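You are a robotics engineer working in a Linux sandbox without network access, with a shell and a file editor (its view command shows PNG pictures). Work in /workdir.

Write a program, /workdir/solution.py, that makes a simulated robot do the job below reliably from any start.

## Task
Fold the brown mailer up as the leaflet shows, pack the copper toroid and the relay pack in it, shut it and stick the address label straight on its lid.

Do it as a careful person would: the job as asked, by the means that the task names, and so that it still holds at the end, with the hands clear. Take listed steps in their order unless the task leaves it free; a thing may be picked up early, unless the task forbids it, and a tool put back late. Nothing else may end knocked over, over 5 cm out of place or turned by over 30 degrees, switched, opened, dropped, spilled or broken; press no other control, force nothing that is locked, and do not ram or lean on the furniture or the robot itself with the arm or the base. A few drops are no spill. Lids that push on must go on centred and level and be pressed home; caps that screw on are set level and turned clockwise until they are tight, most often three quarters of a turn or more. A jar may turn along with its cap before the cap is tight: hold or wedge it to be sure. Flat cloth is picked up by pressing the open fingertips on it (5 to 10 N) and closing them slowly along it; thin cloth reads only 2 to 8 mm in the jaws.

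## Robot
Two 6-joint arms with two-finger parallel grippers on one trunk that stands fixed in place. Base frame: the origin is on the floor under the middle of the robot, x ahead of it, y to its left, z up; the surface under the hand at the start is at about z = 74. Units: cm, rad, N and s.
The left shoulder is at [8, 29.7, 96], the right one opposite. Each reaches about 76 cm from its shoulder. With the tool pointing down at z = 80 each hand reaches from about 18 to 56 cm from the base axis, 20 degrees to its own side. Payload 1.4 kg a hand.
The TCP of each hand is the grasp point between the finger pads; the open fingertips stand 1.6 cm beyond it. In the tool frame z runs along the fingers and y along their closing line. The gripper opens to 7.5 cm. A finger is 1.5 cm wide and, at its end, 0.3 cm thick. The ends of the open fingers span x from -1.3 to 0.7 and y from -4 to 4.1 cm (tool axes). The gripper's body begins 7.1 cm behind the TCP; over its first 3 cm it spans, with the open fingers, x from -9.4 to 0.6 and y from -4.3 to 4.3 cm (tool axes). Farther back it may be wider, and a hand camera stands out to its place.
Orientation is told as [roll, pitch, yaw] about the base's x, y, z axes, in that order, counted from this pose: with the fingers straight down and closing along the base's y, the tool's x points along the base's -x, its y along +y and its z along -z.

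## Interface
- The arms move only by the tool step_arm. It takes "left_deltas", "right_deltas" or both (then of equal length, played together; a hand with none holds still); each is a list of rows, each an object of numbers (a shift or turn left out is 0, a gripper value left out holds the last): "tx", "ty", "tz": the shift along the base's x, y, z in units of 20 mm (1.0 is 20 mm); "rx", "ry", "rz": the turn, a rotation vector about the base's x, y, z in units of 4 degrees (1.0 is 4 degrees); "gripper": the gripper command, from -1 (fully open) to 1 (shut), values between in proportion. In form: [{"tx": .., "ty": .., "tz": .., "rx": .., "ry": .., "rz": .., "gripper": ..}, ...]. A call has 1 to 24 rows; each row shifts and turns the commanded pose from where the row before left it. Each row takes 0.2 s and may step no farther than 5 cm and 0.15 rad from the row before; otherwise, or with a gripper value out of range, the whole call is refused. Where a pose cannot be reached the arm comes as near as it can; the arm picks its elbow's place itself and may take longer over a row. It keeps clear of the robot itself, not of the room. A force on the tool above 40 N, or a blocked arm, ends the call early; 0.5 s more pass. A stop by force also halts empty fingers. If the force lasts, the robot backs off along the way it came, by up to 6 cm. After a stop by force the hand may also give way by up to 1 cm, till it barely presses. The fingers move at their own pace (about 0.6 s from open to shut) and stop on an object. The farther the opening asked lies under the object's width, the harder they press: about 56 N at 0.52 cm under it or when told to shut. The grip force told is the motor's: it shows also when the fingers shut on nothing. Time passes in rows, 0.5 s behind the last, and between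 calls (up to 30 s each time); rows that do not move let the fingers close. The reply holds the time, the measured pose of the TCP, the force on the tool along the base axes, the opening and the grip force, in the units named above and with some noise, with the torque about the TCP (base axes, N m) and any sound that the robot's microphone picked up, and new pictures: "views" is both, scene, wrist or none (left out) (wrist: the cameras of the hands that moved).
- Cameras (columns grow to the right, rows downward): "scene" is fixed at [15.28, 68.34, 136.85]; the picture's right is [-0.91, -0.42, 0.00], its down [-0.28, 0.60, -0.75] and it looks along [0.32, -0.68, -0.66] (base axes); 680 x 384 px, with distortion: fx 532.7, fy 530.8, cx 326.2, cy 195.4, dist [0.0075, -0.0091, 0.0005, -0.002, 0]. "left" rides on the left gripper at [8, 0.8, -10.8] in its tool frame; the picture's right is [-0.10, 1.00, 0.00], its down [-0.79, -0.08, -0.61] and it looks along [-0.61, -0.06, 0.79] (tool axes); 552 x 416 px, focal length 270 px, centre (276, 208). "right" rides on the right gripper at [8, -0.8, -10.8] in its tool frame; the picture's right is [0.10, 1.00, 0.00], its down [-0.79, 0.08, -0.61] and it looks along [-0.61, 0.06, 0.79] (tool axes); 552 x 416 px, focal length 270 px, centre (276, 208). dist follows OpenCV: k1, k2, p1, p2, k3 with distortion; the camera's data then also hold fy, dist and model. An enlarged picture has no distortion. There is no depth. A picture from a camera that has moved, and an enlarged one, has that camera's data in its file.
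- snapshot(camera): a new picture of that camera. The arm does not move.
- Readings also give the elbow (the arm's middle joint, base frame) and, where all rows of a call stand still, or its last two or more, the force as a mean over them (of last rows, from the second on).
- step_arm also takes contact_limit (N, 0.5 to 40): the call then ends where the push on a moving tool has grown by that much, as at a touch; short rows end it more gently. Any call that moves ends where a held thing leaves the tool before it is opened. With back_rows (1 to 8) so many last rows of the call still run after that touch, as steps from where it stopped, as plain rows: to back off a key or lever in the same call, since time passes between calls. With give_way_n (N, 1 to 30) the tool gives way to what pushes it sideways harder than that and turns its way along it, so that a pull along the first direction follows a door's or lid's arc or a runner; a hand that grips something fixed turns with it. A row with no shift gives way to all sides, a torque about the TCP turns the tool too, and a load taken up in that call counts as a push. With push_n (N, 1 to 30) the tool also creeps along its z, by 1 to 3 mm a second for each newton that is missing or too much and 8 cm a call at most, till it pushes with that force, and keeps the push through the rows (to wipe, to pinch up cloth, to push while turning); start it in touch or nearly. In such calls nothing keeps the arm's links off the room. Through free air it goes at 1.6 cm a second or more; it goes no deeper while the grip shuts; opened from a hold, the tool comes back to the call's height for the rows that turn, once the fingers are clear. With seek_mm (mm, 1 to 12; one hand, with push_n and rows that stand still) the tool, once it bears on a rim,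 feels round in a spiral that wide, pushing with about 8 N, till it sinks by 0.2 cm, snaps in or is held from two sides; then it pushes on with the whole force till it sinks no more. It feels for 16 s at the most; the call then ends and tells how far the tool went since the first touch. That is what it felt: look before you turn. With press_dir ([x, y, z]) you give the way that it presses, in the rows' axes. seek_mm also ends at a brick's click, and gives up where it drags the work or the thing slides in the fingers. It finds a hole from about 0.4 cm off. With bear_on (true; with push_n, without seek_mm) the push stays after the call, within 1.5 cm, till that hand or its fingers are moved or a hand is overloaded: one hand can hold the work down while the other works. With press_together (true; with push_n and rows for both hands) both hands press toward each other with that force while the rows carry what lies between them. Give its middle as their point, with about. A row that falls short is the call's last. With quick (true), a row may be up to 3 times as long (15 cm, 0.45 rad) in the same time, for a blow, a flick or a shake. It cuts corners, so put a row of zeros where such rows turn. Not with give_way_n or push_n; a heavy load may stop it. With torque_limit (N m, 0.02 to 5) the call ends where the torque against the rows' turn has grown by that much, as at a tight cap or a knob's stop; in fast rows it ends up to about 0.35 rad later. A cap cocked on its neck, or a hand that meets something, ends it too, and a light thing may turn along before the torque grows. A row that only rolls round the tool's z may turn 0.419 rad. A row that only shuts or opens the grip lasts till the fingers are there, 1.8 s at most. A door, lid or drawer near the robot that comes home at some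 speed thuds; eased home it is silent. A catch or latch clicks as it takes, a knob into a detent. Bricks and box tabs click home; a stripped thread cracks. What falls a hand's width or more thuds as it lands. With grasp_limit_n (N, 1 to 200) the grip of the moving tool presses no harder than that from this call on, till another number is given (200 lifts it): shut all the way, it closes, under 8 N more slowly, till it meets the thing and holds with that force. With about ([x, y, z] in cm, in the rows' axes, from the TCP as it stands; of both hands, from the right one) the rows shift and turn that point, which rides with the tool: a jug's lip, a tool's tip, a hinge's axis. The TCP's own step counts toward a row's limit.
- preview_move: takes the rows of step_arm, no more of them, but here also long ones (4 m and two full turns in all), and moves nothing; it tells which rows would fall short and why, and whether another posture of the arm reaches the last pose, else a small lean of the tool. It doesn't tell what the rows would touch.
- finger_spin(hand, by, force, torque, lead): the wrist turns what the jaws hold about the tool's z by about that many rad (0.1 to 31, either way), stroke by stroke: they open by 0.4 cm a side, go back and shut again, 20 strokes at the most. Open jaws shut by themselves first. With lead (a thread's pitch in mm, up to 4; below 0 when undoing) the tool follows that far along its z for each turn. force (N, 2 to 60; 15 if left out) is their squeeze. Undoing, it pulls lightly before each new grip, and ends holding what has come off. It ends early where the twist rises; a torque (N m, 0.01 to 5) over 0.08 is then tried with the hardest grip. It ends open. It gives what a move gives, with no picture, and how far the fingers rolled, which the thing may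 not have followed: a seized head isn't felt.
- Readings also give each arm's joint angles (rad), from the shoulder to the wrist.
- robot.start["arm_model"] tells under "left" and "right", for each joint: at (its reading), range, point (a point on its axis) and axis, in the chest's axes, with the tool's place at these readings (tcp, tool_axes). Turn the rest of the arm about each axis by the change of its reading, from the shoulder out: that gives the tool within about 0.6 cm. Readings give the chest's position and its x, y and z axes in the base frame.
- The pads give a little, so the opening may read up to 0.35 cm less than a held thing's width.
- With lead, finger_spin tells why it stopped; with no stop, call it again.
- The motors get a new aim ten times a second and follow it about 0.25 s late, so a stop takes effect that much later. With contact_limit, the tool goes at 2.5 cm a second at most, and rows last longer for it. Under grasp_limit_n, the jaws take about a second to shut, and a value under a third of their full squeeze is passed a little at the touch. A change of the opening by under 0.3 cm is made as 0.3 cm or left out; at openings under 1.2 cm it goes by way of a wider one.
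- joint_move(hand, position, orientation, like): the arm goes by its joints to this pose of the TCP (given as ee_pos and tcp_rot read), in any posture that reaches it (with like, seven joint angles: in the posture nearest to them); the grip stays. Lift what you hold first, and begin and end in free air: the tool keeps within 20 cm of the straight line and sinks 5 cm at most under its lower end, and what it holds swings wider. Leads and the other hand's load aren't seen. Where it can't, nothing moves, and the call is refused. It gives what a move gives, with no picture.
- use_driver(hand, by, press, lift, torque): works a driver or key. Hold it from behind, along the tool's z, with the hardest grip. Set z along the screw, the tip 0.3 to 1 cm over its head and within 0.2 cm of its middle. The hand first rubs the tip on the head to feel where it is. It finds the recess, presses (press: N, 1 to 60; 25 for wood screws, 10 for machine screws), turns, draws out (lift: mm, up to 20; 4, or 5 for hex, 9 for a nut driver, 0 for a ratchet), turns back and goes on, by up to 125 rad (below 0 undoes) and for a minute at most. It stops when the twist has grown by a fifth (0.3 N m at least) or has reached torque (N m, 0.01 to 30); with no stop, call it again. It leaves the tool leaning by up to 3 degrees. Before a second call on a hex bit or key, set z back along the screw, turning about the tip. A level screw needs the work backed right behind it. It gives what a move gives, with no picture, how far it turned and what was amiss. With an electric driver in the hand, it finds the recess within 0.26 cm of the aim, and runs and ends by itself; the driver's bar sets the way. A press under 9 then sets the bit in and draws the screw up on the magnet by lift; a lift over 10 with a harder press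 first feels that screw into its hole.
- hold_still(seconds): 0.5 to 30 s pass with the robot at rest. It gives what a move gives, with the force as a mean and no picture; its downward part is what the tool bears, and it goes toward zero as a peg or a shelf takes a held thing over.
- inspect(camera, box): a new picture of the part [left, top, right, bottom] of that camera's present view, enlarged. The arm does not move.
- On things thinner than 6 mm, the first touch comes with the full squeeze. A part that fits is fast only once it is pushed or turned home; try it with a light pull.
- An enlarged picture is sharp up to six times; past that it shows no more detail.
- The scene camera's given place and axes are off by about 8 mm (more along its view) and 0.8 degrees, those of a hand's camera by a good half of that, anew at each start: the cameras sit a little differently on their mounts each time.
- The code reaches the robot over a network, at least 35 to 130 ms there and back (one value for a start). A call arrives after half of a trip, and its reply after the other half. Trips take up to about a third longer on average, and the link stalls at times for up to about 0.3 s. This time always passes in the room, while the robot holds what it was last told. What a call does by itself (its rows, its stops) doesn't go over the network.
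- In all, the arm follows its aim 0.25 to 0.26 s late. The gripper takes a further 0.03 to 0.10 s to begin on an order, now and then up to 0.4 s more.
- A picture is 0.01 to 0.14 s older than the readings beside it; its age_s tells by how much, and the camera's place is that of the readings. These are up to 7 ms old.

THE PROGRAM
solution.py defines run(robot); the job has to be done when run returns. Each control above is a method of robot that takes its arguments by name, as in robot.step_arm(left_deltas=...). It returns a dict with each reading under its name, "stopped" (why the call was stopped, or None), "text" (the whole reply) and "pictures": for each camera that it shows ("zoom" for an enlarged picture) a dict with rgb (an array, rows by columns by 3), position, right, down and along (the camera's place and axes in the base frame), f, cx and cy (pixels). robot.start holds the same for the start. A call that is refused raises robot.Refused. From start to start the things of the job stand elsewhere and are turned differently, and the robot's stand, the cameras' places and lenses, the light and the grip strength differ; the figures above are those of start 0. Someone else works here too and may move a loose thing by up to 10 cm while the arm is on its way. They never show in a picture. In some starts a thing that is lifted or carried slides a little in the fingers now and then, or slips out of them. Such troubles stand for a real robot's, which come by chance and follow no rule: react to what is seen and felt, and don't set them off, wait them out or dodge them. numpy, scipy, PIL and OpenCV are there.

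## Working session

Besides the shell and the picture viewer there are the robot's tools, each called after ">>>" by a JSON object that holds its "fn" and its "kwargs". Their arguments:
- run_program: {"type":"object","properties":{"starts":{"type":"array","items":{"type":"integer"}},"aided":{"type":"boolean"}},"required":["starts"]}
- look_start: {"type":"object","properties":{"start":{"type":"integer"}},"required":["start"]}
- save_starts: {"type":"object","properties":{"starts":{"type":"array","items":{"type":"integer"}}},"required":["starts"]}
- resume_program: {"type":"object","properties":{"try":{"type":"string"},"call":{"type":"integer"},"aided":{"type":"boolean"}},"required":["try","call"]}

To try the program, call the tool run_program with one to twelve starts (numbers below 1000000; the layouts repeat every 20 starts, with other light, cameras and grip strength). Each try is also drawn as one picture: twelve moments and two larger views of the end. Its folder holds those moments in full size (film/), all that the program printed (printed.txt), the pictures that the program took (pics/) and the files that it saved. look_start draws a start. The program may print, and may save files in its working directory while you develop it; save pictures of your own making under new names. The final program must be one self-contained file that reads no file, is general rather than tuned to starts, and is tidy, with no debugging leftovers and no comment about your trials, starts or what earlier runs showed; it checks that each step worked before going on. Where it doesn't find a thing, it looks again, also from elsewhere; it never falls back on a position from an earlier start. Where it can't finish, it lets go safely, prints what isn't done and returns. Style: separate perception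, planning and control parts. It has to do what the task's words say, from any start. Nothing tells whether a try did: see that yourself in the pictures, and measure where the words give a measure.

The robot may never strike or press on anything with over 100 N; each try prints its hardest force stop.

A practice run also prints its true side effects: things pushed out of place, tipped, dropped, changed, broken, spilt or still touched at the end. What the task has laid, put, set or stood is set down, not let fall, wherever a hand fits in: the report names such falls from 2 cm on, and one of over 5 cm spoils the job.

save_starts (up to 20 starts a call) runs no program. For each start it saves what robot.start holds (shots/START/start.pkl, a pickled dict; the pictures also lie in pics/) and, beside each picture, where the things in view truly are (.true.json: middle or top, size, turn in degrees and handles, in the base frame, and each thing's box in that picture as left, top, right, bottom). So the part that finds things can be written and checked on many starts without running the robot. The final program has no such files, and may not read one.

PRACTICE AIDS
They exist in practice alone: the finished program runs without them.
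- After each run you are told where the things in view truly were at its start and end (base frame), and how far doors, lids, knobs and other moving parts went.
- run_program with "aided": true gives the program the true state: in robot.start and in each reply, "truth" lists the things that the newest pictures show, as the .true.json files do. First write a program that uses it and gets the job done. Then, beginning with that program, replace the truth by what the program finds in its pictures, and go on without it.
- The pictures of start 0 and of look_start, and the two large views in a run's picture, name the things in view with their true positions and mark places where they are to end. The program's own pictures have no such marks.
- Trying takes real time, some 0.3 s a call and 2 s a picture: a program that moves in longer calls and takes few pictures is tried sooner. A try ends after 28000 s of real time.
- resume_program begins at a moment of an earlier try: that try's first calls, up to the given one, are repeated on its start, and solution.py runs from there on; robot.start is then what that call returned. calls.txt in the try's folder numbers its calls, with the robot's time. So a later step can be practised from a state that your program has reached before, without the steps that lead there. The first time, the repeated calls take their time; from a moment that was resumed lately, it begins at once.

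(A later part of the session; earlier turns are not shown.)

```bash
cd /workdir; ls runs/144_start208 runs/144_start208/film; head -c 1500 runs/144_start208/calls.txt; echo; tail -c 1500 runs/144_start208/calls.txt; cat exp/live.py | head -120 | cut -c1-220
```

```text
runs/144_start208:
calls.txt
film
film.png
pics
printed.txt
solution.py

runs/144_start208/film:
00_0s.png
01_34s.png
02_75s.png
03_121s.png
04_185s.png
05_262s.png
06_367s.png
07_511s.png
08_705s.png
09_836s.png
10_982s.png
11_1097s.png
1 5.5 s step_arm
2 6.9 s step_arm
3 7.0 s inspect
4 7.1 s inspect
5 9.9 s step_arm
6 10.0 s inspect
7 10.1 s inspect
8 12.5 s step_arm
9 12.6 s inspect
10 15.3 s step_arm
11 15.3 s inspect
12 20.5 s step_arm
13 20.6 s inspect
14 25.6 s step_arm
15 25.6 s snapshot
16 25.7 s snapshot
17 30.9 s step_arm
18 30.9 s snapshot
19 31.0 s snapshot
20 34.0 s step_arm
21 34.1 s snapshot
22 34.1 s snapshot
23 34.2 s snapshot
24 38.3 s step_arm
25 38.3 s snapshot
26 41.2 s step_arm
27 41.3 s snapshot
28 44.5 s step_arm
29 44.5 s snapshot
30 47.7 s step_arm
31 47.7 s snapshot
32 50.9 s step_arm
33 50.9 s snapshot
34 54.7 s step_arm
35 54.8 s snapshot
36 58.1 s step_arm
37 58.2 s snapshot
38 61.2 s step_arm
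39 61.3 s snapshot
40 64.4 s step_arm
41 64.5 s snapshot
42 67.6 s step_arm
43 67.7 s snapshot
44 70.8 s step_arm
45 70.9 s snapshot
46 74.7 s step_arm
47 74.8 s snapshot
48 77.7 s step_arm
49 77.8 s inspect
50 77.9 s snapshot
51 77.9 s snapshot
52 88.5 s step_arm
53 89.5 s step_arm
54 90.5 s step_arm
55 90.5 s snapshot
56 95.5 s step_arm
57 95.5 s snapshot
58 97.0 s step_arm
59 97.9 s step_arm
60 99.5 s step_arm
61 100.5 s step_arm
62 101.5 s step_arm
63 102.4 s step_arm
64 104.0 s step_arm
65 108.4 s step_arm
66 109.7 s step_arm
67 110.6 s step_arm
68 111.6 s step_arm
69 113.0 s step_arm
70 114.3 s step_arm
71 115.3 s step_arm
72 117.3 s step_arm
73 120.8 s step_arm
74 120.8 s inspect
75 120.9 s snapshot
76 120.9 s snapshot
77 122.3 s step_arm
78 122.4 s inspect
79 122.4 s snapshot
80 1
step_arm
516 1006.2 s step_arm
517 1009.3 s step_arm
518 1009.3 s inspect
519 1009.4 s snapshot
520 1009.5 s snapshot
521 1013.3 s step_arm
522 1014.3 s step_arm
523 1015.2 s step_arm
524 1015.3 s snapshot
525 1017.9 s step_arm
526 1018.9 s step_arm
527 1019.9 s step_arm
528 1021.5 s step_arm
529 1024.5 s step_arm
530 1025.5 s step_arm
531 1026.4 s step_arm
532 1029.6 s step_arm
533 1029.6 s inspect
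534 1029.7 s snapshot
535 1029.8 s snapshot
536 1033.8 s step_arm
537 1034.8 s step_arm
538 1035.7 s step_arm
539 1035.8 s snapshot
540 1038.3 s step_arm
541 1039.2 s step_arm
542 1040.2 s step_arm
543 1041.9 s step_arm
544 1044.9 s step_arm
545 1045.9 s step_arm
546 1046.8 s step_arm
547 1050.0 s step_arm
548 1050.0 s inspect
549 1050.1 s snapshot
550 1050.2 s snapshot
551 1054.0 s step_arm
552 1055.0 s step_arm
553 1056.0 s step_arm
554 1056.0 s snapshot
555 1058.7 s step_arm
556 1059.6 s step_arm
557 1060.6 s step_arm
558 1062.4 s step_arm
559 1065.4 s step_arm
560 1066.3 s step_arm
561 1067.3 s step_arm
562 1070.5 s step_arm
563 1070.5 s inspect
564 1070.6 s snapshot
565 1070.7 s snapshot
566 1074.4 s step_arm
567 1075.4 s step_arm
568 1076.4 s step_arm
569 1076.4 s snapshot
570 1079.1 s step_arm
571 1080.0 s step_arm
572 1081.0 s step_arm
573 1082.6 s step_arm
574 1085.8 s step_arm
575 1086.8 s step_arm
576 1087.8 s step_arm
577 1090.9 s step_arm
578 1091.0 s inspect
579 1091.0 s snapshot
580 1091.1 s snapshot
581 1092.9 s step_arm
582 1094.0 s step_arm
583 1096.7 s step_arm
import pickle,time,os,traceback
np.set_printoptions(precision=2,suppress=True,linewidth=200)
AL=lambda n:n.replace(' wall top',' top').replace(' lid wing',' wing').replace(' wall','').replace(' flap','')
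AB=lambda n:''.join(w[0] for w in n.replace('wing','g').split()) if ' ' in n else n
FR=lambda f:None if f is None else np.r_[f[:2,3],deg(yaw_of(f))].round(1)
T0=time.time()
import builtins
def print(*a,**k):
    with open("out.txt","a") as f: builtins.print(*a,file=f)
class Spy:
    def __init__(s,robot,n=0): s.r=robot; s.n=n; s.start=robot.start; s.Refused=robot.Refused; s.truth={}; s.fresh={}; s.t=0; s.eat(robot.start)
    def eat(s,r):
        s.fresh.update({t['name'].replace('brown mailer ',''):t for t in (r.get('truth') or [])}); s.truth.update(s.fresh); s.t=r.get('time',s.t)
    def __getattr__(s,name):
        def f(**k):
            s.n+=1; r=getattr(s.r,name)(**k)
            if name not in('snapshot','inspect'): s.fresh={}
            s.eat(r)
            if 'left_ee_pos' in r and name!='snapshot':
                open('log.txt','a').write('%d %.1f %s '%(s.n,r['time'],''.join(h[0]+str(len(k[h+'_deltas'])) for h in HANDS if h+'_deltas' in k) or name)+' | '.join('%s w%.2f f%s'%(r[h+'_ee_pos'],r[h+'_grip_width'],r[h+'
            for l in r['text'].split('\n'):
                if name not in('inspect','snapshot') and l.strip() and not l.startswith(('time','left_','right_','chest','truth','picture','stops so far','left joints','right joints')): print('   [%d] %s'%(s.n,l[:110]))
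            return r
        return f
def overlay(belief,p,name,polys=()):
    im=cv2.cvtColor(p.rgb,cv2.COLOR_RGB2BGR).copy(); poses=Model(belief.box,belief.angles).poses
    for c in [apply(t,c[3]) for t,c in zip(poses,PANELS.values())]+list(polys):
        cv2.polylines(im,[np.clip(p.project(c)*16,-1e5,1e5).astype('i4')],True,(0,255,0),1,cv2.LINE_AA,4)
    cv2.imwrite(name+'.jpg',im)
def compare(w,tag):
    fr=w.rig.robot.fresh; T={AL(n):t['now'] for n,t in fr.items() if 'now' in t}; m=fr.get('brown mailer'); A=w.belief.angles; b=FR(w.belief.box)
    s='  %s[%d] box %s'%(tag,w.rig.robot.n,b)
    if m: s+=' err %s%s'%(np.r_[b[:2]-m['centre'][:2],(b[2]-m['yaw']+180)%360-180].round(1),' TILT %s'%m['tilt'] if m['tilt'] else '')
    if T: s+=' '+' '.join('%s=%d/%d%s'%(AB(n),T[n],deg(A[n]),'!!'*int(abs(T[n]-deg(A[n]))>5)) for n in HINGES if n in T and (abs(T[n]-deg(A[n]))>2.5 or (tag=='obs' and abs(T[n])>3 and n not in w.locked)))
    else: s+=' '+' '.join('%s=%d'%(AB(n),deg(A[n])) for n in HINGES if tag=='obs' and abs(A[n])>.05 and n not in w.locked)
    print(s,flush=True)
def keep(w,pics,before,tag,**more):
    n=w.rig.robot.n
    pickle.dump(dict(pics=[{k:v for k,v in p.__dict__.items() if k not in('smooth','warmth','colours')} for p in pics],mean=before.mean,cov=before.cov,truth=dict(w.rig.robot.fresh),**more),open('k%03d_%s.pkl'%(n,tag),'wb
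    for p in pics: overlay(w.belief,p,'s%03d_%s_%s'%(n,tag,p.source))
def hook(cls,name):
    def deco(f):
        old=getattr(cls,name); setattr(cls,name,lambda s,*a,**k:f(old,s,*a,**k))
    return deco
PICS=[]; PEEK=set()
@hook(Rig,'picture')
def _(old,s,*a):
    p=old(s,*a); PICS.append(p); return p
@hook(Watcher,'look')
def _(old,s,*hands,**k):
    PICS.clear(); b=s.belief.copy()
    try: old(s,*hands,**k)
    finally: compare(s,'look'); keep(s,PICS,b,'look')
@hook(Watcher,'observe')
def _(old,s,hinges=()):
    PICS.clear(); b=s.belief.copy(); old(s,hinges); compare(s,'obs'); keep(s,PICS,b,'obs',hinges=hinges,locked=set(s.locked))
@hook(Watcher,'survey')
def _(old,s):
    PICS.clear()
    try: old(s)
    finally: keep(s,PICS,s.belief,'survey')
    compare(s,'survey'); print('   edge',s.table.edge,'side',s.table.side,'label',FR(s.label),[(i.name,FR(f)) for i,f in s.places.items()])
@hook(Watcher,'sight_item')
def _(old,s,item,hand):
    PICS.clear(); r=old(s,item,hand); t=s.rig.robot.fresh.get(item.name,{}); print('  item',item.name,r,FR(s.places[item]),t.get('centre'),t.get('yaw')); keep(s,PICS,s.belief,'item'); return r
@hook(Watcher,'contents')
def _(old,s):
    PICS.clear(); r=old(s); fr=s.rig.robot.fresh; print('  contents',[i.name for i in r],[(apply(inv(s.belief.box),fr[i.name]['centre']),fr[i.name]['tilt']) for i in ITEMS if i.name in fr]); keep(s,PICS,s.belief,'content
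@hook(Watcher,'sight_label')
def _(old,s,hand,frame,*a,**k):
    PICS.clear(); r=old(s,hand,frame,*a,**k); t=s.rig.robot.fresh.get('address label',{})
    print('  label',hand,None if r is None else np.r_[r[:3,3],deg(yaw_of(r))],t.get('centre'),t.get('yaw'),t.get('tilt')); keep(s,PICS,s.belief,'label',frame=frame)
    for p in PICS: overlay(s.belief,p,'s%03d_label_%s'%(s.rig.robot.n,p.source),[apply(frame if r is None else r,LABEL_HALF*np.array([[1,1,0],[1,-1,0],[-1,-1,0],[-1,1,0]]))])
    return r
def snap(w,tag):
    p=w.close_up('scene',apply(w.belief.box,np.array([(u,v,z) for u in(-16,16) for v in(-9,12) for z in(0,12)])))
    if p is not None: cv2.imwrite('s%03d_%s.jpg'%(w.rig.robot.n,tag.replace(' ','_')),p.rgb[...,::-1])
    return ' '.join('%s=%d'%(AB(AL(n)),t['now']) for n,t in w.rig.robot.fresh.items() if 'now' in t and abs(t['now'])>3 and AL(n) not in w.locked)
BOTH=set()
def note(s,tag,hand,**v):
    if tag in BOTH:
        PICS.clear(); ps=[s.rig.picture(h) for h in HANDS]; keep(s.watcher,ps,s.belief,tag,hand=hand)
    a=s.arms[hand]; B=inv(s.belief.box); r=s.rig.reply
    print('     %s[%d] %s tip %s w %.2f f %s'%(tag,s.rig.robot.n,hand[0],apply(B@a.tool,FINGERTIP).round(1),a.opening,r[hand+'_wrist_force']),' '.join('%s %s'%(k,np.round(x,1)) for k,x in v.items() if k!='label'),snap(s.
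Bench.note=note
@hook(Bench,'back_off')
def _(old,s):
    print('     trouble:',snap(s.watcher,'trouble'),[l.name for l in traceback.extract_tb(__import__('sys').exc_info()[2])][1:]); old(s)
@hook(Job,'move')
def _(old,s,goal):
    print('  move',FR(s.belief.box),'->',FR(goal)); old(s,goal)
def save(job,name):
    rig,w=job.rig,job.watcher
    pickle.dump(dict(n=rig.robot.n,start={k:v for k,v in rig.robot.start.items()},mean=job.belief.mean,cov=job.belief.cov,reply={k:v for k,v in rig.reply.items() if k!='pictures'},
      arms={h:{k:v for k,v in a.__dict__.items() if k not in('belief','kinematics')} for h,a in rig.arms.items()},table=w.table.__dict__,places={i.name:f for i,f in w.places.items()},label=w.label,locked=w.locked,
      job={k:v for k,v in job.__dict__.items() if k not in('rig','belief','room','watcher','bench','handling','peel','laying','layout')},layout=job.layout and job.layout.__dict__),open(name,'wb'))
def restore(robot,path):
    st=pickle.load(open(path,'rb')); spy=Spy(robot,st['n']); spy.start=st['start']; job=Job(spy); w=job.watcher
    job.belief.mean,job.belief.cov=st['mean'],st['cov']; job.rig.reply=st['reply']; job.__dict__.update(st['job'])
    if st.get('layout'): job.layout=Layout.__new__(Layout); job.layout.verdicts={}; job.layout.__dict__.update(st['layout'])
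    for h,a in job.rig.arms.items(): a.__dict__.update(st['arms'][h])
    tb=Table.__new__(Table); tb.__dict__.update(st['table']); tb.__dict__.setdefault('side',min(-58,st['label'][1,3]-24)); job.room.things['table']=tb; w.note_label(st['label']); w.locked=st['locked']
    for i in ITEMS:
        if i.name in st['places']: w.note_item(i,st['places'][i.name])
    return job
CMD={h:[] for h in HANDS}
@hook(Arm,'row')
def _(old,s,*a,**k):
    r=old(s,*a,**k); CMD[s.hand].append((s.command,s.width)); return r
@hook(Rig,'send')
def _(old,s,rows,**k):
    try: return old(s,rows,**k)
    finally:
        for h,c in CMD.items():
            if c:
                P=s.room.postures(h,[x[0] for x in c],[x[1] for x in c]); lee=(s.room.BEAM.distance(P.centres)-P.radii).min(-1)
                if lee.min()<1.5 or 'out of reach' in s.reply['text']:
                    pickle.dump((s.robot.n,h,c[:],lee,[l for l in s.reply['text'].split('\n') if 'out of reach' in l]),open('beam.pkl','ab'))
            c.clear()
STOP=[]; CAP=[3000]
```

View /workdir/runs/144_start200/film.png

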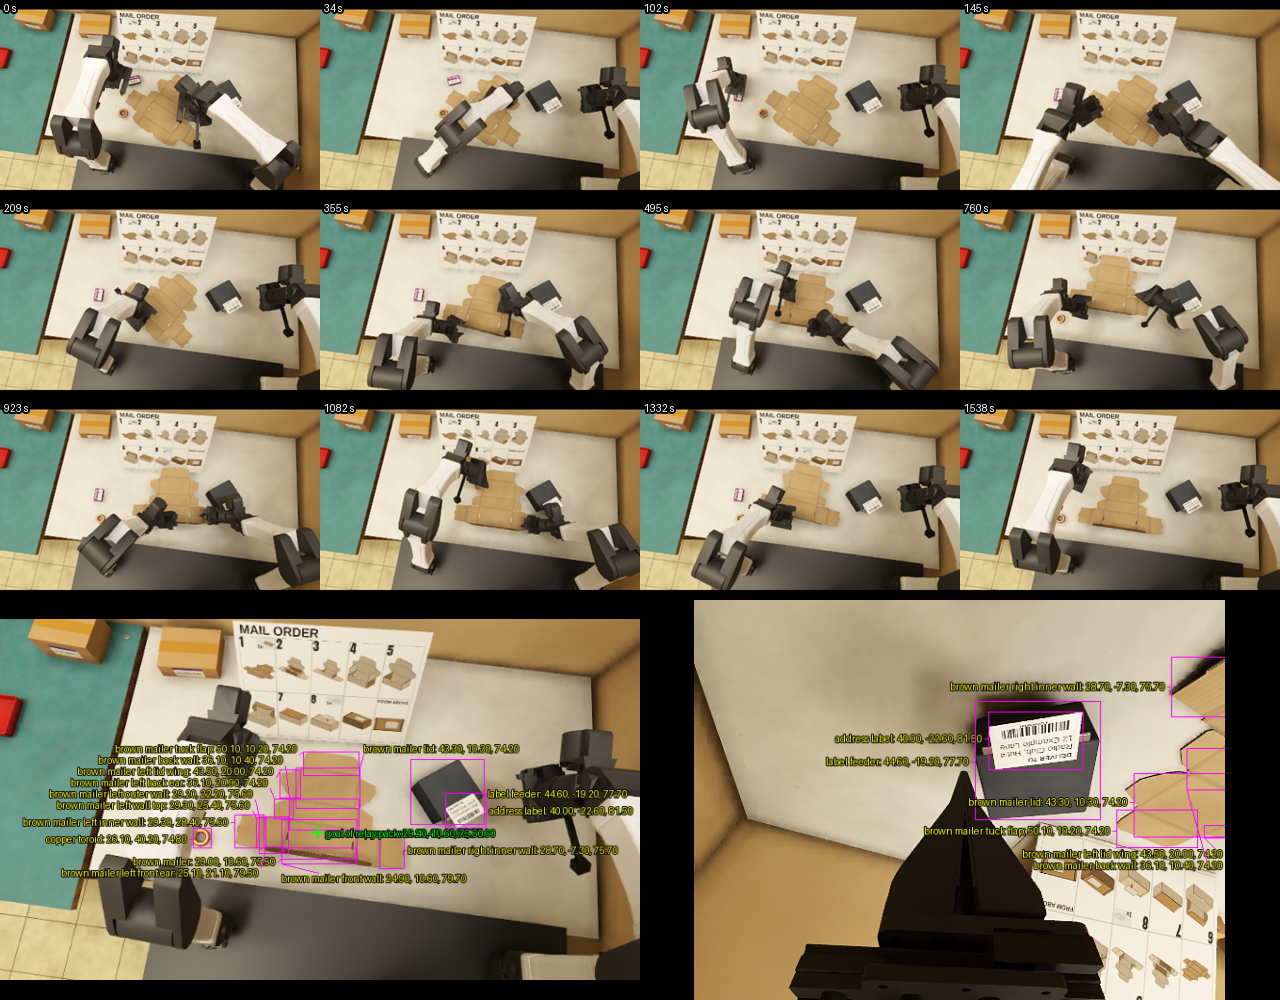

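View /workdir/runs/144_start203/film.png

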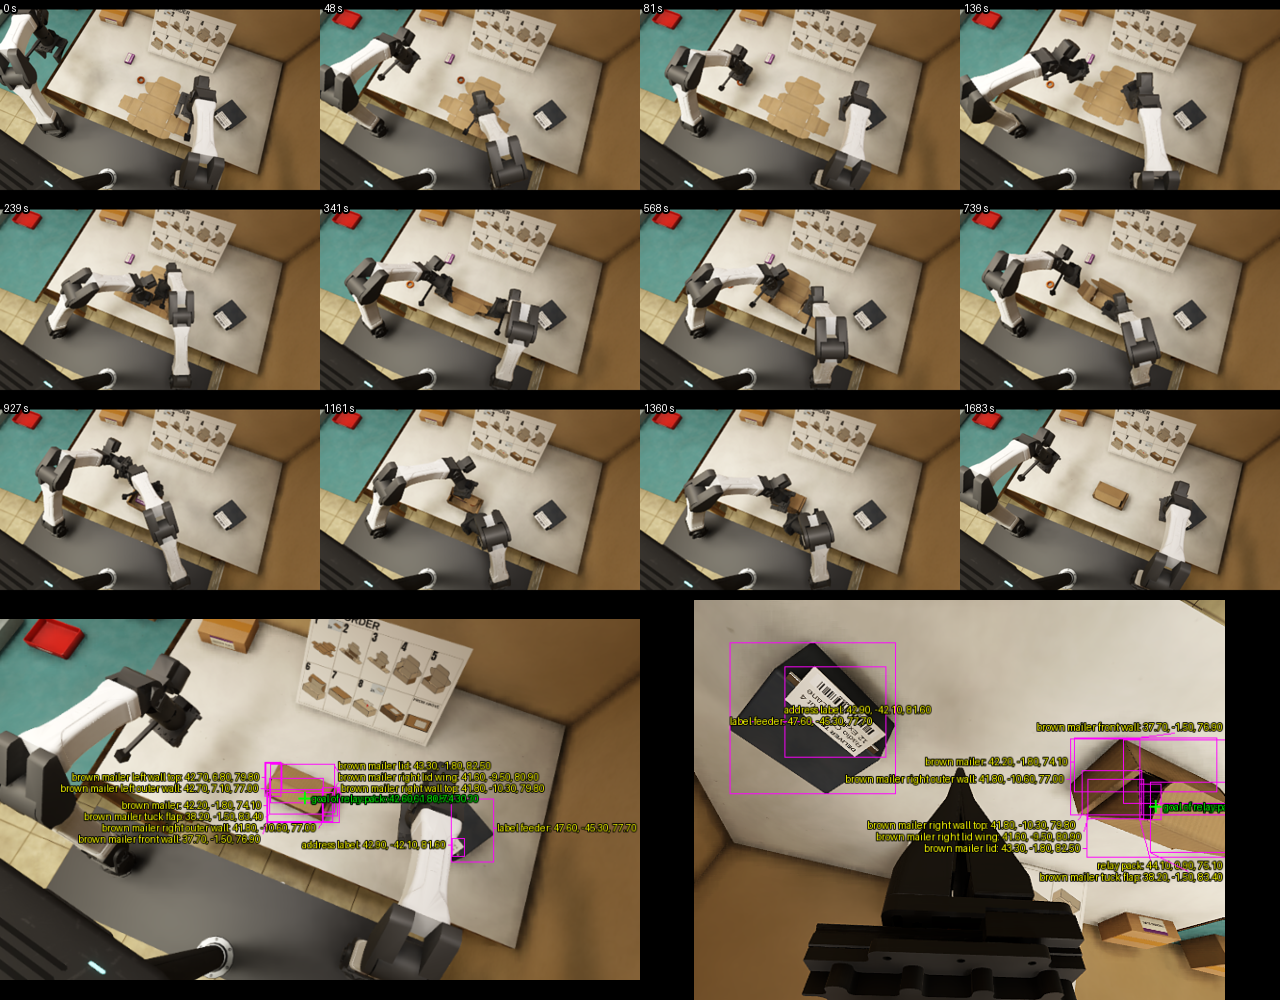

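```bash
cd /workdir && cat src/50_folding.py
```

```text
# ---------------------------------------------------------------- control: working on the card


class Bench:
    """Both hands at work on the mailer."""

    def __init__(self, rig, watcher):
        self.rig, self.belief, self.room, self.arms = rig, rig.belief, rig.room, rig.arms
        self.watcher, self.holding = watcher, rig.belief.holding

    def play(self, frame, options=None, **paths):
        self.rig.play({hand: [step.within(frame) for step in path] for hand, path in paths.items()}, **options or {})

    def slide(self, plan):
        """Slides the mailer along a path under the fingertips, or between them."""
        def step(hand, k, share=1.0, way=np.zeros(3), more=0.0):
            return Step(plan.tools[hand][k], force=share * plan.force(hand, k, way) + more)

        off = lambda hand, k, distance: pose(plan.normals[hand][k] * distance) @ plan.tools[hand][k]
        tips = lambda: np.array([apply(self.arms[hand].tool, FINGERTIP) for hand in HANDS]) * [1, 1, 0]
        self.rig.travel(dict.fromkeys(HANDS, 0), **{hand: off(hand, 0, 3) for hand in HANDS})
        self.rig.settle(*HANDS, within=0.25, tries=2)
        self.watcher.look(*HANDS)
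        self.rig.play({hand: [Step(off(hand, 0, distance)) for distance in (2, 1.1, 0.5, 0.15)]
                       + [step(hand, 0, share) for share in (0.3, 0.65, 1, 1)] for hand in HANDS})
        held, more = apply(inv(self.belief.box), tips()), np.zeros((2, 3))
        self.rig.play({hand: [step(hand, k + 1, way=way) for k, way in enumerate(np.diff(tools[:, :3, 3], axis=0))]
                       for hand, tools in plan.tools.items()})
        for _ in range(3):
            lags = apply(plan.path[-1], held) - tips()
            self.note("slid", "left", lags=lags[:, :2].ravel(), right=self.rig.reply["right_wrist_force"])
            if np.linalg.norm(lags, axis=1).max() < 0.6:
                break
            more = more * (np.sum(more * lags, 1, keepdims=True) > 0) + np.clip(lags, -0.8, 0.8)
            self.rig.play({hand: [step(hand, -1, way=lag, more=extra)] * 2 for hand, lag, extra in zip(HANDS, lags, more)})
        (u, v, _), (x, y, _) = held[1] - held[0], np.diff(tips(), axis=0)[0]
        turn = math.atan2(y, x) - math.atan2(v, u)
        self.belief.put(level(*(tips().mean(0) - rot(Z * turn) @ held.mean(0))[:2], turn), 0.8, 4)
        self.rig.play({hand: [step(hand, -1, share) for share in (0.55, 0)]
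                       + [Step(off(hand, -1, distance)) for distance in (0.5, 1.5, 3)] for hand in HANDS})

    def carry(self, plan):
        """Slides the mailer along a path by its front wall."""
        hand, grip = plan.hand, plan.grip
        self.take_hold(hand, grip, **{OTHER[hand]: rest_pose(OTHER[hand])})
        self.rig.play({hand: [Step(frame @ grip.tool) for frame in plan.path[1:]]})
        self.rig.settle(hand, within=0.2, tries=2)
        self.belief.put(plan.path[-1], 0.6, 3)
        self.holding[hand] = (plan.path[-1], grip)
        self.release(hand)

    def tip(self, hand, frame, own=(0, 0, TIP)):
        """Where a point of the tool is, in the mailer's frame."""
        return apply(inv(frame) @ self.arms[hand].tool, own)

    def stand_on(self, hand, frame, start, at, press):
        """Touches down gently; returns the press to ask for so that the force read comes to the wanted one."""
        gentle = press - 7
        self.play(frame, **{hand: touch_down(start, gentle, at)})
        return float(np.clip(press + gentle - self.rig.reply[hand + "_wrist_force"][2], gentle, press + 2))

    def pinch(self, plan, attempt):
        """Shuts the fingers of one hand on a panel's edge, from try to try a little differently, and raises it."""
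        hand, name, other = plan.hand, plan.edge.name, OTHER[plan.hand]
        self.rig.travel({hand: OPEN}, **{hand: self.belief.box @ raised(plan.start(), 3.5), other: rest_pose(other)})
        self.watcher.look(hand)
        frame, angle = self.belief.box, self.belief.angles[name] * (self.belief.angles[name] > rad(4))
        start, at = plan.start(angle, attempt), plan.standing if angle else plan.middle
        self.rig.go(speed=1, **{hand: frame @ raised(start, 0.7 + plan.edge.length * math.sin(angle))})
        self.rig.settle(hand, within=0.1)
        if angle:
            self.rig.go(speed=0.5, **{hand: frame @ raised(start, 0.7)})
        press = self.stand_on(hand, frame, start, at, plan.TRIES[attempt % len(plan.TRIES)][2])
        self.play(frame, plan.SQUEEZE, **{hand: [Step(start, 6.0, -Z * press, at)] * 5})
        path = plan.rolling(start, plan.FIRST_ROLL * np.arange(1, 5) / 4, press + 2)
        self.play(frame, plan.SQUEEZE, **{hand: path})
        self.note("catch", hand, attempt=attempt, press=press, squeeze=self.rig.reply[hand + "_finger_force"])
        if self.arms[hand].opening < plan.WIDTH + 0.4 or self.rig.reply[hand + "_finger_force"] < 4:
            self.open_pinch(hand, frame, path[-1])
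            raise Trouble("the fingers did not catch the edge")
        path = plan.rolling(start, np.r_[plan.FIRST_ROLL, np.linspace(plan.FIRST_ROLL, plan.roll, 9)], press + 2)
        self.play(frame, plan.SQUEEZE, **{hand: path})
        self.rig.wait(10)
        self.note("rolled", hand)
        self.open_pinch(hand, frame, path[-1])
        self.belief.expect(name, deg(angle) + 11, 8)

    def open_pinch(self, hand, frame, last):
        self.play(frame, **{hand: [Step(last.target, width, last.force * share, last.at)
                                   for width, share in ((last.width, 0.6), (OPEN, 0.5), (OPEN, 0.4), (OPEN, 0))]})
        self.play(frame, dict(grasp_limit_n=200), **{hand: [Step(raised(last.target, z)) for z in (0.5, 1.5, 3)]})
        self.belief.nudged(0.5, 2)

    def fold_over(self, plan, end=143, dwell=8):
        """Pushes a raised panel over to an angle, so that its crease takes a set."""
        hand, holder, edge, frame = plan.hand, OTHER[plan.hand], plan.edge, self.belief.box
        start = self.belief.angles[edge.name]
        depth = min(plan.DEPTH, edge.length * math.sin(start) - 0.3)
        self.rig.travel(dict.fromkeys(HANDS, 0), **{hand: frame @ plan.tool(start, -1.5, 1.0), holder: frame @ plan.hold.approach})
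        path = [Step(plan.tool(start, depth * k, beyond)) for k, beyond in ((0, 0.9), (1, 0.9), (1, 0.7), (1, 0.4), (1, 0.1))]
        path += [Step(plan.tool(start, depth), force=-edge.out * push) for push in (1.5, 3)]
        self.play(frame, **{hand: path, holder: plan.hold.taking()})
        self.holding[holder] = (frame, plan.hold)
        angles = np.r_[np.arange(deg(start) + 5, 55, 5), np.arange(max(60, deg(start) + 5), end, 9), end]
        extra = 0.0
        for part in np.split(angles, np.searchsorted(angles, [65, 100, 130])):
            path = [Step(plan.tool(rad(a), np.interp(a, [45, 85], [depth, plan.DEPTH])),
                         force=edge.direction(rad(a + 90)) * edge.moment / (edge.length - plan.DEPTH)
                         - edge.out * (np.interp(a, [30, 70], [3, 0]) + extra * math.sin(rad(a)))
                         - Z * np.interp(a, [140, 175], [0, 5]))
                    for a in part]
            if path:
                self.play(frame, **{hand: path})
                lag = self.tip(hand, frame, plan.corner) - apply(path[-1].target, plan.corner)
                extra += 1.5 * (lag @ edge.out) * (part[-1] > 80)
                self.note("at", hand, angle=part[-1], lag=lag)
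        self.rig.wait(dwell)
        path = [Step(plan.tool(rad(a), plan.DEPTH)) for a in np.arange(end - 14, 75, -14)]
        self.play(frame, **{hand: path + [Step(pose(edge.out * 0.5 * k + Z * 0.9 * k) @ path[-1].target) for k in (1, 2, 3)]})
        self.belief.nudged(0.2, 1)
        self.belief.expect(edge.name, 0.56 * end, 7)

    def take_hold(self, holder, hold, widths=None, hinges=(), **goals):
        """Brings the holding hand to its hold, unless it is there already; the other hand goes to its goal.
        The named hinges are measured on the way."""
        widths = dict(widths or {})
        there = holder in self.holding and gap(self.holding[holder][1].tool, hold.tool)[0] < 0.1
        self.release(*goals, *[] if there else [holder])
        if not there:
            widths[holder], goals[holder] = hold.width, self.belief.box @ hold.approach
        if goals:
            self.rig.travel(widths, **goals)
        if not there:
            self.rig.settle(holder, within=0.15, tries=2)
            self.watcher.look(holder, hinges=hinges)
            self.take_down(holder, hold)
        if OTHER[holder] in widths:
            self.rig.settle(OTHER[holder], within=0.25, tries=2)
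            self.watcher.look(OTHER[holder])

    def take_down(self, holder, hold):
        """Takes the holding hand from its approach to its hold."""
        self.holding[holder] = (self.belief.box, hold)
        self.play(self.belief.box, **{holder: hold.taking()})
        self.belief.nudged(0.2, 1.5)
        if isinstance(hold, FrontStop):
            self.rig.settle(holder, within=0.15)
            self.belief.nudged(0.4, 1.5)
        self.note("held", holder)
        if isinstance(hold, Grip) and self.arms[holder].opening < 0.1:
            raise Trouble(f"the holding hand missed the {hold.touched[0]}")
        if isinstance(hold, FrontGrip):
            self.belief.expect("front", 89, 2)

    def release(self, *hands):
        """Takes these hands off the mailer, if they hold it."""
        held = {hand: self.holding.pop(hand) for hand in hands if hand in self.holding}
        for part in (lambda hold: hold.loosening(), lambda hold: hold.leaving()):
            paths = {hand: [step.within(frame) for step in part(hold)] for hand, (frame, hold) in held.items() if part(hold)}
            if paths:
                self.rig.withdraw(paths)
        for _, hold in held.values():
            if isinstance(hold, FrontGrip) and not self.watcher.locked:
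                self.belief.expect("front", deg(hold.wall), 4)

    def reach_in(self, plan):
        first = plan.stages[0]
        self.play(self.belief.box, **{plan.hand: [Step(plan.drawn_back(first, share)) for share in (0.75, 0.5, 0.3, 0.15, 0, 0)]})

    def push(self, plan, dwell=0):
        first = plan.stages[0]
        self.take_hold(OTHER[plan.hand], plan.hold, {plan.hand: first.width},
                       **{plan.hand: self.belief.box @ plan.drawn_back(first)})
        self.reach_in(plan)
        self.sweep(plan)
        self.come_back(plan, plan.stages[-1], dwell)

    def swing(self, plan, dwell):
        """Creases a panel by gripping it and turning it about its hinge."""
        hand, (first, gripped) = plan.hand, plan.stages[:2]
        self.take_hold(OTHER[hand], plan.hold, {hand: first.width}, **{hand: self.belief.box @ plan.drawn_back(first)})
        self.reach_in(plan)
        self.play(self.belief.box, **{hand: [plan.step(gripped)] * 4})
        self.note("gripped", hand)
        if self.arms[hand].opening < 0.1:
            raise Trouble(f"the fingers missed the {plan.panel}")
        try:
            self.sweep(plan, 1, feedback=plan.panel in WINGS)
        except Trouble:
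            self.come_back(plan, plan.nearest_stage(inv(self.belief.box) @ self.arms[hand].tool))
            raise
        self.come_back(plan, plan.stages[-1], dwell)
        self.release(OTHER[hand])
        self.belief.nudged(0.5, 2)

    def roll(self, plan):
        """Raises a side wall, rolls its strip over the ears and presses the tab home."""
        side, holder, s = plan.hand, OTHER[plan.hand], SIDES[plan.hand]
        axes = plan.stages[0].axes
        under = lambda out, height=0.0: placed(axes, vec(s * (19.2 + out), -2.6, 0.9 + height), tip_corner(axes, -Z))
        self.take_hold(holder, plan.hold, {side: 0}, **{side: self.belief.box @ under(3.5, 2)})
        frame, grip = self.belief.box, self.holding[holder][1]
        own = lambda steps: [step.within(inv(frame) @ self.holding[holder][0]) for step in steps]
        self.play(frame, **{holder: own(grip.rocking((1.5, 3.5, 5.5, 7.5, 9, 9))),
                            side: [Step(under(3.5, height)) for height in (1.5, 1, 0.6, 0.3, 0.1, 0)]})
        self.rig.settle(*HANDS, within=0.15, tries=2)
        self.play(frame, **{side: [Step(under(out)) for out in (2.6, 1.7, 0.8, 0)]})
        self.note("under", side)
        self.play(frame, **{holder: own(grip.rocking((7.5, 5.5, 3.5, 1.5, 0)) + [Step(grip.tool, force=grip.force)]),
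                            side: [plan.step(stage) for stage in plan.between(*plan.stages[:2], 0.7)]})
        self.sweep(plan, 1, feedback=False)
        self.note("curled", side)
        self.belief.nudged(0.4, 1.5)
        self.seat_tab(side, frame, plan.stages[-1].axes)
        for part in ("outer", "top", "inner", "front ear", "back ear"):
            self.belief.expect(f"{side} {part}", 89.5, 1)
            self.watcher.locked.add(f"{side} {part}")
        self.belief.expect("front", 88, 3)

    def seat_tab(self, side, frame, axes):
        """Squeezes a rolled wall and strokes it downward until its tab clicks."""
        astride, clicks = lambda z: placed(axes, vec(SIDES[side] * 8.4, 0, z), (0, 0, TIP)), self.rig.clicks
        self.play(frame, **{side: [Step(astride(1.6), 1.7)] * 2 + [Step(astride(1.9), 0)] * 4})
        for squeeze in (6, 7.5, 10, 12):
            self.play(frame, dict(grasp_limit_n=squeeze), **{side: [Step(astride(1.9), 0)] * 6})
            self.note("light", side)
            if self.arms[side].opening < 0.6:
                break
            self.play(frame, **{side: [Step(astride(z), 0, -Z * squeeze * k)
                                       for z, k in ((1.6, 0.3), (1.3, 0.6), (1, 0.9), (0.7, 1.2), (0.7, 1.2))]})
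            self.note("stroked", side)
            self.play(frame, dict(grasp_limit_n=200), **{side: [Step(astride(1.2), 0)] + [Step(astride(1.2), 1.6)] * 3})
            if self.rig.clicks > clicks:
                break
            self.play(frame, **{side: [Step(astride(1.9), 1.6)] * 2 + [Step(astride(1.9), 0)] * 4})
        self.rig.withdraw({side: [Step(frame @ astride(1.4) @ pose(-Z * back), 3) for back in (0, 0, 1, 3, 5, 7)]},
                          grasp_limit_n=200)
        if self.rig.clicks == clicks:
            raise Trouble(f"the {side} wall's tab did not click")

    def shut(self, plan):
        """Leads the creased tuck in behind the front wall and presses the lid down."""
        hand, holder = plan.hand, OTHER[plan.hand]
        self.take_hold(holder, plan.hold, {hand: plan.WIDE}, **{hand: self.belief.box @ plan.approach})
        frame = self.belief.box
        try:
            self.play(frame, **{hand: plan.bending})
            self.note("wedged", hand)
            self.keep_to(hand, frame, plan.leading)
            self.note("led", hand)
            self.play(frame, **{hand: plan.pressing})
            self.note("pressed", hand)
            if self.tip(hand, frame, plan.pressing[-1].at)[2] > HEIGHT + 0.45:
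                raise Trouble("the lid did not go down")
            self.rig.wait(30)
            for name in ("lid", "tuck", *WINGS):
                self.belief.expect(name, 90, 3)
        finally:
            self.belief.nudged(0.5, 2)
            last = self.arms[hand].goal
            self.rig.withdraw({hand: [Step(last, force=-Z * press) for press in (4, 0)]
                               + [Step(raised(last, z), OPEN) for z in (0.5, 1.5, 3)]})
            self.rig.rise(hand, TABLE_Z + 19)

    def press_lid(self, hand, hold):
        """Holds the lid down until its crease has taken a set."""
        self.rig.travel({hand: 0}, **{hand: self.belief.box @ raised(hold.tool, 4.5), OTHER[hand]: rest_pose(OTHER[hand])})
        self.play(self.belief.box, **{hand: [Step(raised(hold.tool, z), force=-Z * 3) for z in (3.5, 2.7, 2, 1.5)] + hold.taking()})
        self.rig.wait(30)
        self.note("pressed", hand)
        self.play(self.belief.box, **{hand: hold.leaving()})
        self.belief.expect("lid", 87, 4)

    def keep_to(self, hand, frame, path):
        """Plays a path bit by bit, pushing the harder the farther the fingers trail it."""
        more, way = np.zeros(3), unit(apply(path[-1].target, path[-1].at) - apply(path[0].target, path[0].at))
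        for first in range(0, len(path), 2):
            part = path[first:first + 2]
            for _ in range(4):
                self.play(frame, **{hand: [Step(step.target, step.width, step.force + more, step.at) for step in part]})
                part = part[-1:]
                lag = apply(part[0].target, part[0].at) - self.tip(hand, frame, part[0].at)
                more = more + Push.GAIN * lag
                if np.linalg.norm(lag) < 0.25:
                    break
            self.note("kept", hand, lag=lag, more=more)
            if lag @ way > 0.9:
                raise Trouble("something is in the hand's way")

    def tilt_base(self, plan):
        """Creases the flat back wall till a finger gets under the tuck, and lifts it over; one hand always holds the base."""
        hand, holder = plan.hand, OTHER[plan.hand]
        self.take_hold(hand, plan.grip, {holder: 0}, **{holder: self.belief.box @ plan.hold.approach})
        frame, grip = self.holding[hand]
        self.take_down(holder, plan.hold)
        self.play(frame, **{hand: grip.lifting(np.linspace(0, plan.tilt, 14)[1:])})
        self.rig.wait(8)
        self.note("tilted", hand)
        if self.arms[hand].opening < 0.1:
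            raise Trouble("the front wall slipped from the fingers")
        self.play(frame, **{hand: grip.lifting(np.linspace(plan.tilt, 24, 7)[1:])})
        self.release(holder)
        self.play(frame, **{hand: plan.lowering + [Step(grip.tool, force=grip.force)] * 2})
        self.belief.expect("back", plan.SET, 6)
        self.belief.nudged(0.4, 2)
        self.take_hold(holder, plan.push.hold, hinges=["back"])
        self.note("handed", holder)
        if self.belief.angles["back"] < rad(15):
            raise Trouble("the back wall has not risen")
        self.push(plan.push_at(self.room, self.belief.box, self.belief.angles))

    def act(self, plan, stages, more=np.zeros(3), then=()):
        """Takes the working hand through these stages of a push, and the holding hand along if it has to tilt the mailer."""
        paths = {plan.hand: [step.within(self.belief.box) for step in [plan.step(stage, more) for stage in stages] + list(then)]}
        if "tilt" in stages[0].angles:
            frame, grip = self.holding[OTHER[plan.hand]]
            paths[OTHER[plan.hand]] = [step.within(frame) for step in grip.lifting([stage.angles["tilt"] for stage in stages])]
        self.rig.play(paths)

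    def sweep(self, plan, first=0, feedback=True):
        """Carries out a push from one of its stages on; the holding hand stays down."""
        hand, frame = plan.hand, self.belief.box
        more = np.zeros(3)
        for a, b in zip(plan.stages[first:], plan.stages[first + 1:]):
            stages = plan.between(a, b)
            for _ in range(1 + plan.CORRECTIONS):
                self.act(plan, stages, more)
                lag = apply(plan.step(b).target, plan.tip(b)) - self.tip(hand, frame, plan.tip(b))
                more, stages = more + plan.GAIN * feedback * lag, [b]
                more *= min(1.0, 5 / (np.linalg.norm(more) + 1e-9))
                if (abs(lag @ plan.normal(b)) < 0.45 and np.linalg.norm(lag) < 0.8) or not feedback:
                    break
            self.note("at", hand, angles=np.array(list(b.angles.values())), lag=lag, more=more)
            if feedback and np.linalg.norm(lag) > 2:
                raise Trouble(f"the finger slipped on the {plan.panel}")

    def come_back(self, plan, stage, dwell=0):
        """Lets the crease take its set, and follows the panel back from a stage."""
        hand, frame = plan.hand, self.belief.box
        if dwell:
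            self.rig.wait(dwell)
        self.note("pushed", hand)
        stages = [stage] + plan.returns
        self.act(plan, [stage for a, b in zip(stages, stages[1:]) for stage in plan.between(a, b, 2.0)])
        self.play(frame, **{hand: [Step(plan.drawn_back(stages[-1], share)) for share in (0, 0.2, 0.5, 1)]})
        self.belief.nudged(0.2, 1)
        for name, angle in stages[-1].angles.items():
            if name in HINGES and abs(rad(angle) - self.belief.angles[name]) > rad(3):
                self.belief.expect(name, angle, 8)

    def back_off(self):
        """After trouble: lets go of whatever the hands hold or press on, and draws them back."""
        card = cKDTree(apply(self.belief.box, mailer_points(self.belief.angles)))
        for hand in sorted(HANDS, key=lambda hand: hand in self.holding):
            arm = self.arms[hand]
            try:
                if hand in self.holding:
                    self.release(hand)
                elif card.query(apply(arm.tool, FINGERTIP))[0] < 3 or apply(arm.tool, FINGERTIP)[2] < TABLE_Z + 3:
                    width = min(max(arm.opening + 1.5, 2.5), OPEN)
                    self.rig.play({hand: [Step(arm.tool @ pose(-Z * back), width) for back in (0, 0.3, 1, 2.5, 4, 5.5)]},
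                                  grasp_limit_n=200)
                self.rig.grip(hand, arm.width)
            except Trouble:
                self.rig.reset_command(hand)
        self.belief.nudged(0.8, 4)

    def note(self, *_, **__):
        pass
```

```bash
cd /workdir; ls runs | tail -15; wc -l src/*; cat runs/144_start204/printed.txt; echo ---; cat runs/144_start208/printed.txt; echo ---; cat runs/144_start200/printed.txt; echo ---; cat runs/144_start203/printed.txt
```

```text
143_start188
143_start190
143_start198
144_start200
144_start201
144_start202
144_start203
144_start204
144_start205
144_start206
144_start207
144_start208
144_start209
144_start210
144_start211
   184 src/00_head.py
    98 src/10_mailer.py
   218 src/20_belief.py
   231 src/21_survey.py
   224 src/22_tracking.py
   175 src/30_reach.py
   132 src/32_routes.py
   213 src/35_strokes.py
   386 src/36_pushes.py
   204 src/37_places.py
   284 src/38_things.py
   267 src/40_control.py
   218 src/45_watching.py
   369 src/50_folding.py
   191 src/55_things.py
   275 src/60_job.py
  3669 total
front: a hand was stopped
back: a move fell short
back: a move fell short
back: a move fell short
back: there is no room for the hands
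back: there is no room for the hands
back: there is no room for the hands
back: there is no room for the hands
back: there is no room for the hands
back: there is no room for the hands
back: there is no room for the hands
Not done: back: it did not work out in several tries
---
relay pack: the fingers missed the relay pack
relay pack: a finger came down on the relay pack
relay pack: a finger came down on the relay pack
relay pack: a finger came down on the relay pack
relay pack: a finger came down on the relay pack
relay pack: a finger came down on the relay pack
Not done: relay pack: it did not work out in several tries
---
back: the mailer is not where it was
back: the back wall has not risen
back: the mailer is not where it was
right back ear: there is no room for the hands
right back ear: there is no room for the hands
right back ear: there is no room for the hands
back: the mailer is not where it was
back: the mailer is not where it was
back: the mailer is not where it was
right back ear: there is no room for the hands
Not done: right back ear: it did not work out in several tries
---
front: the fingers did not catch the edge
lid: the lid did not go down
Not done: lid: it did not work out in several tries
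```

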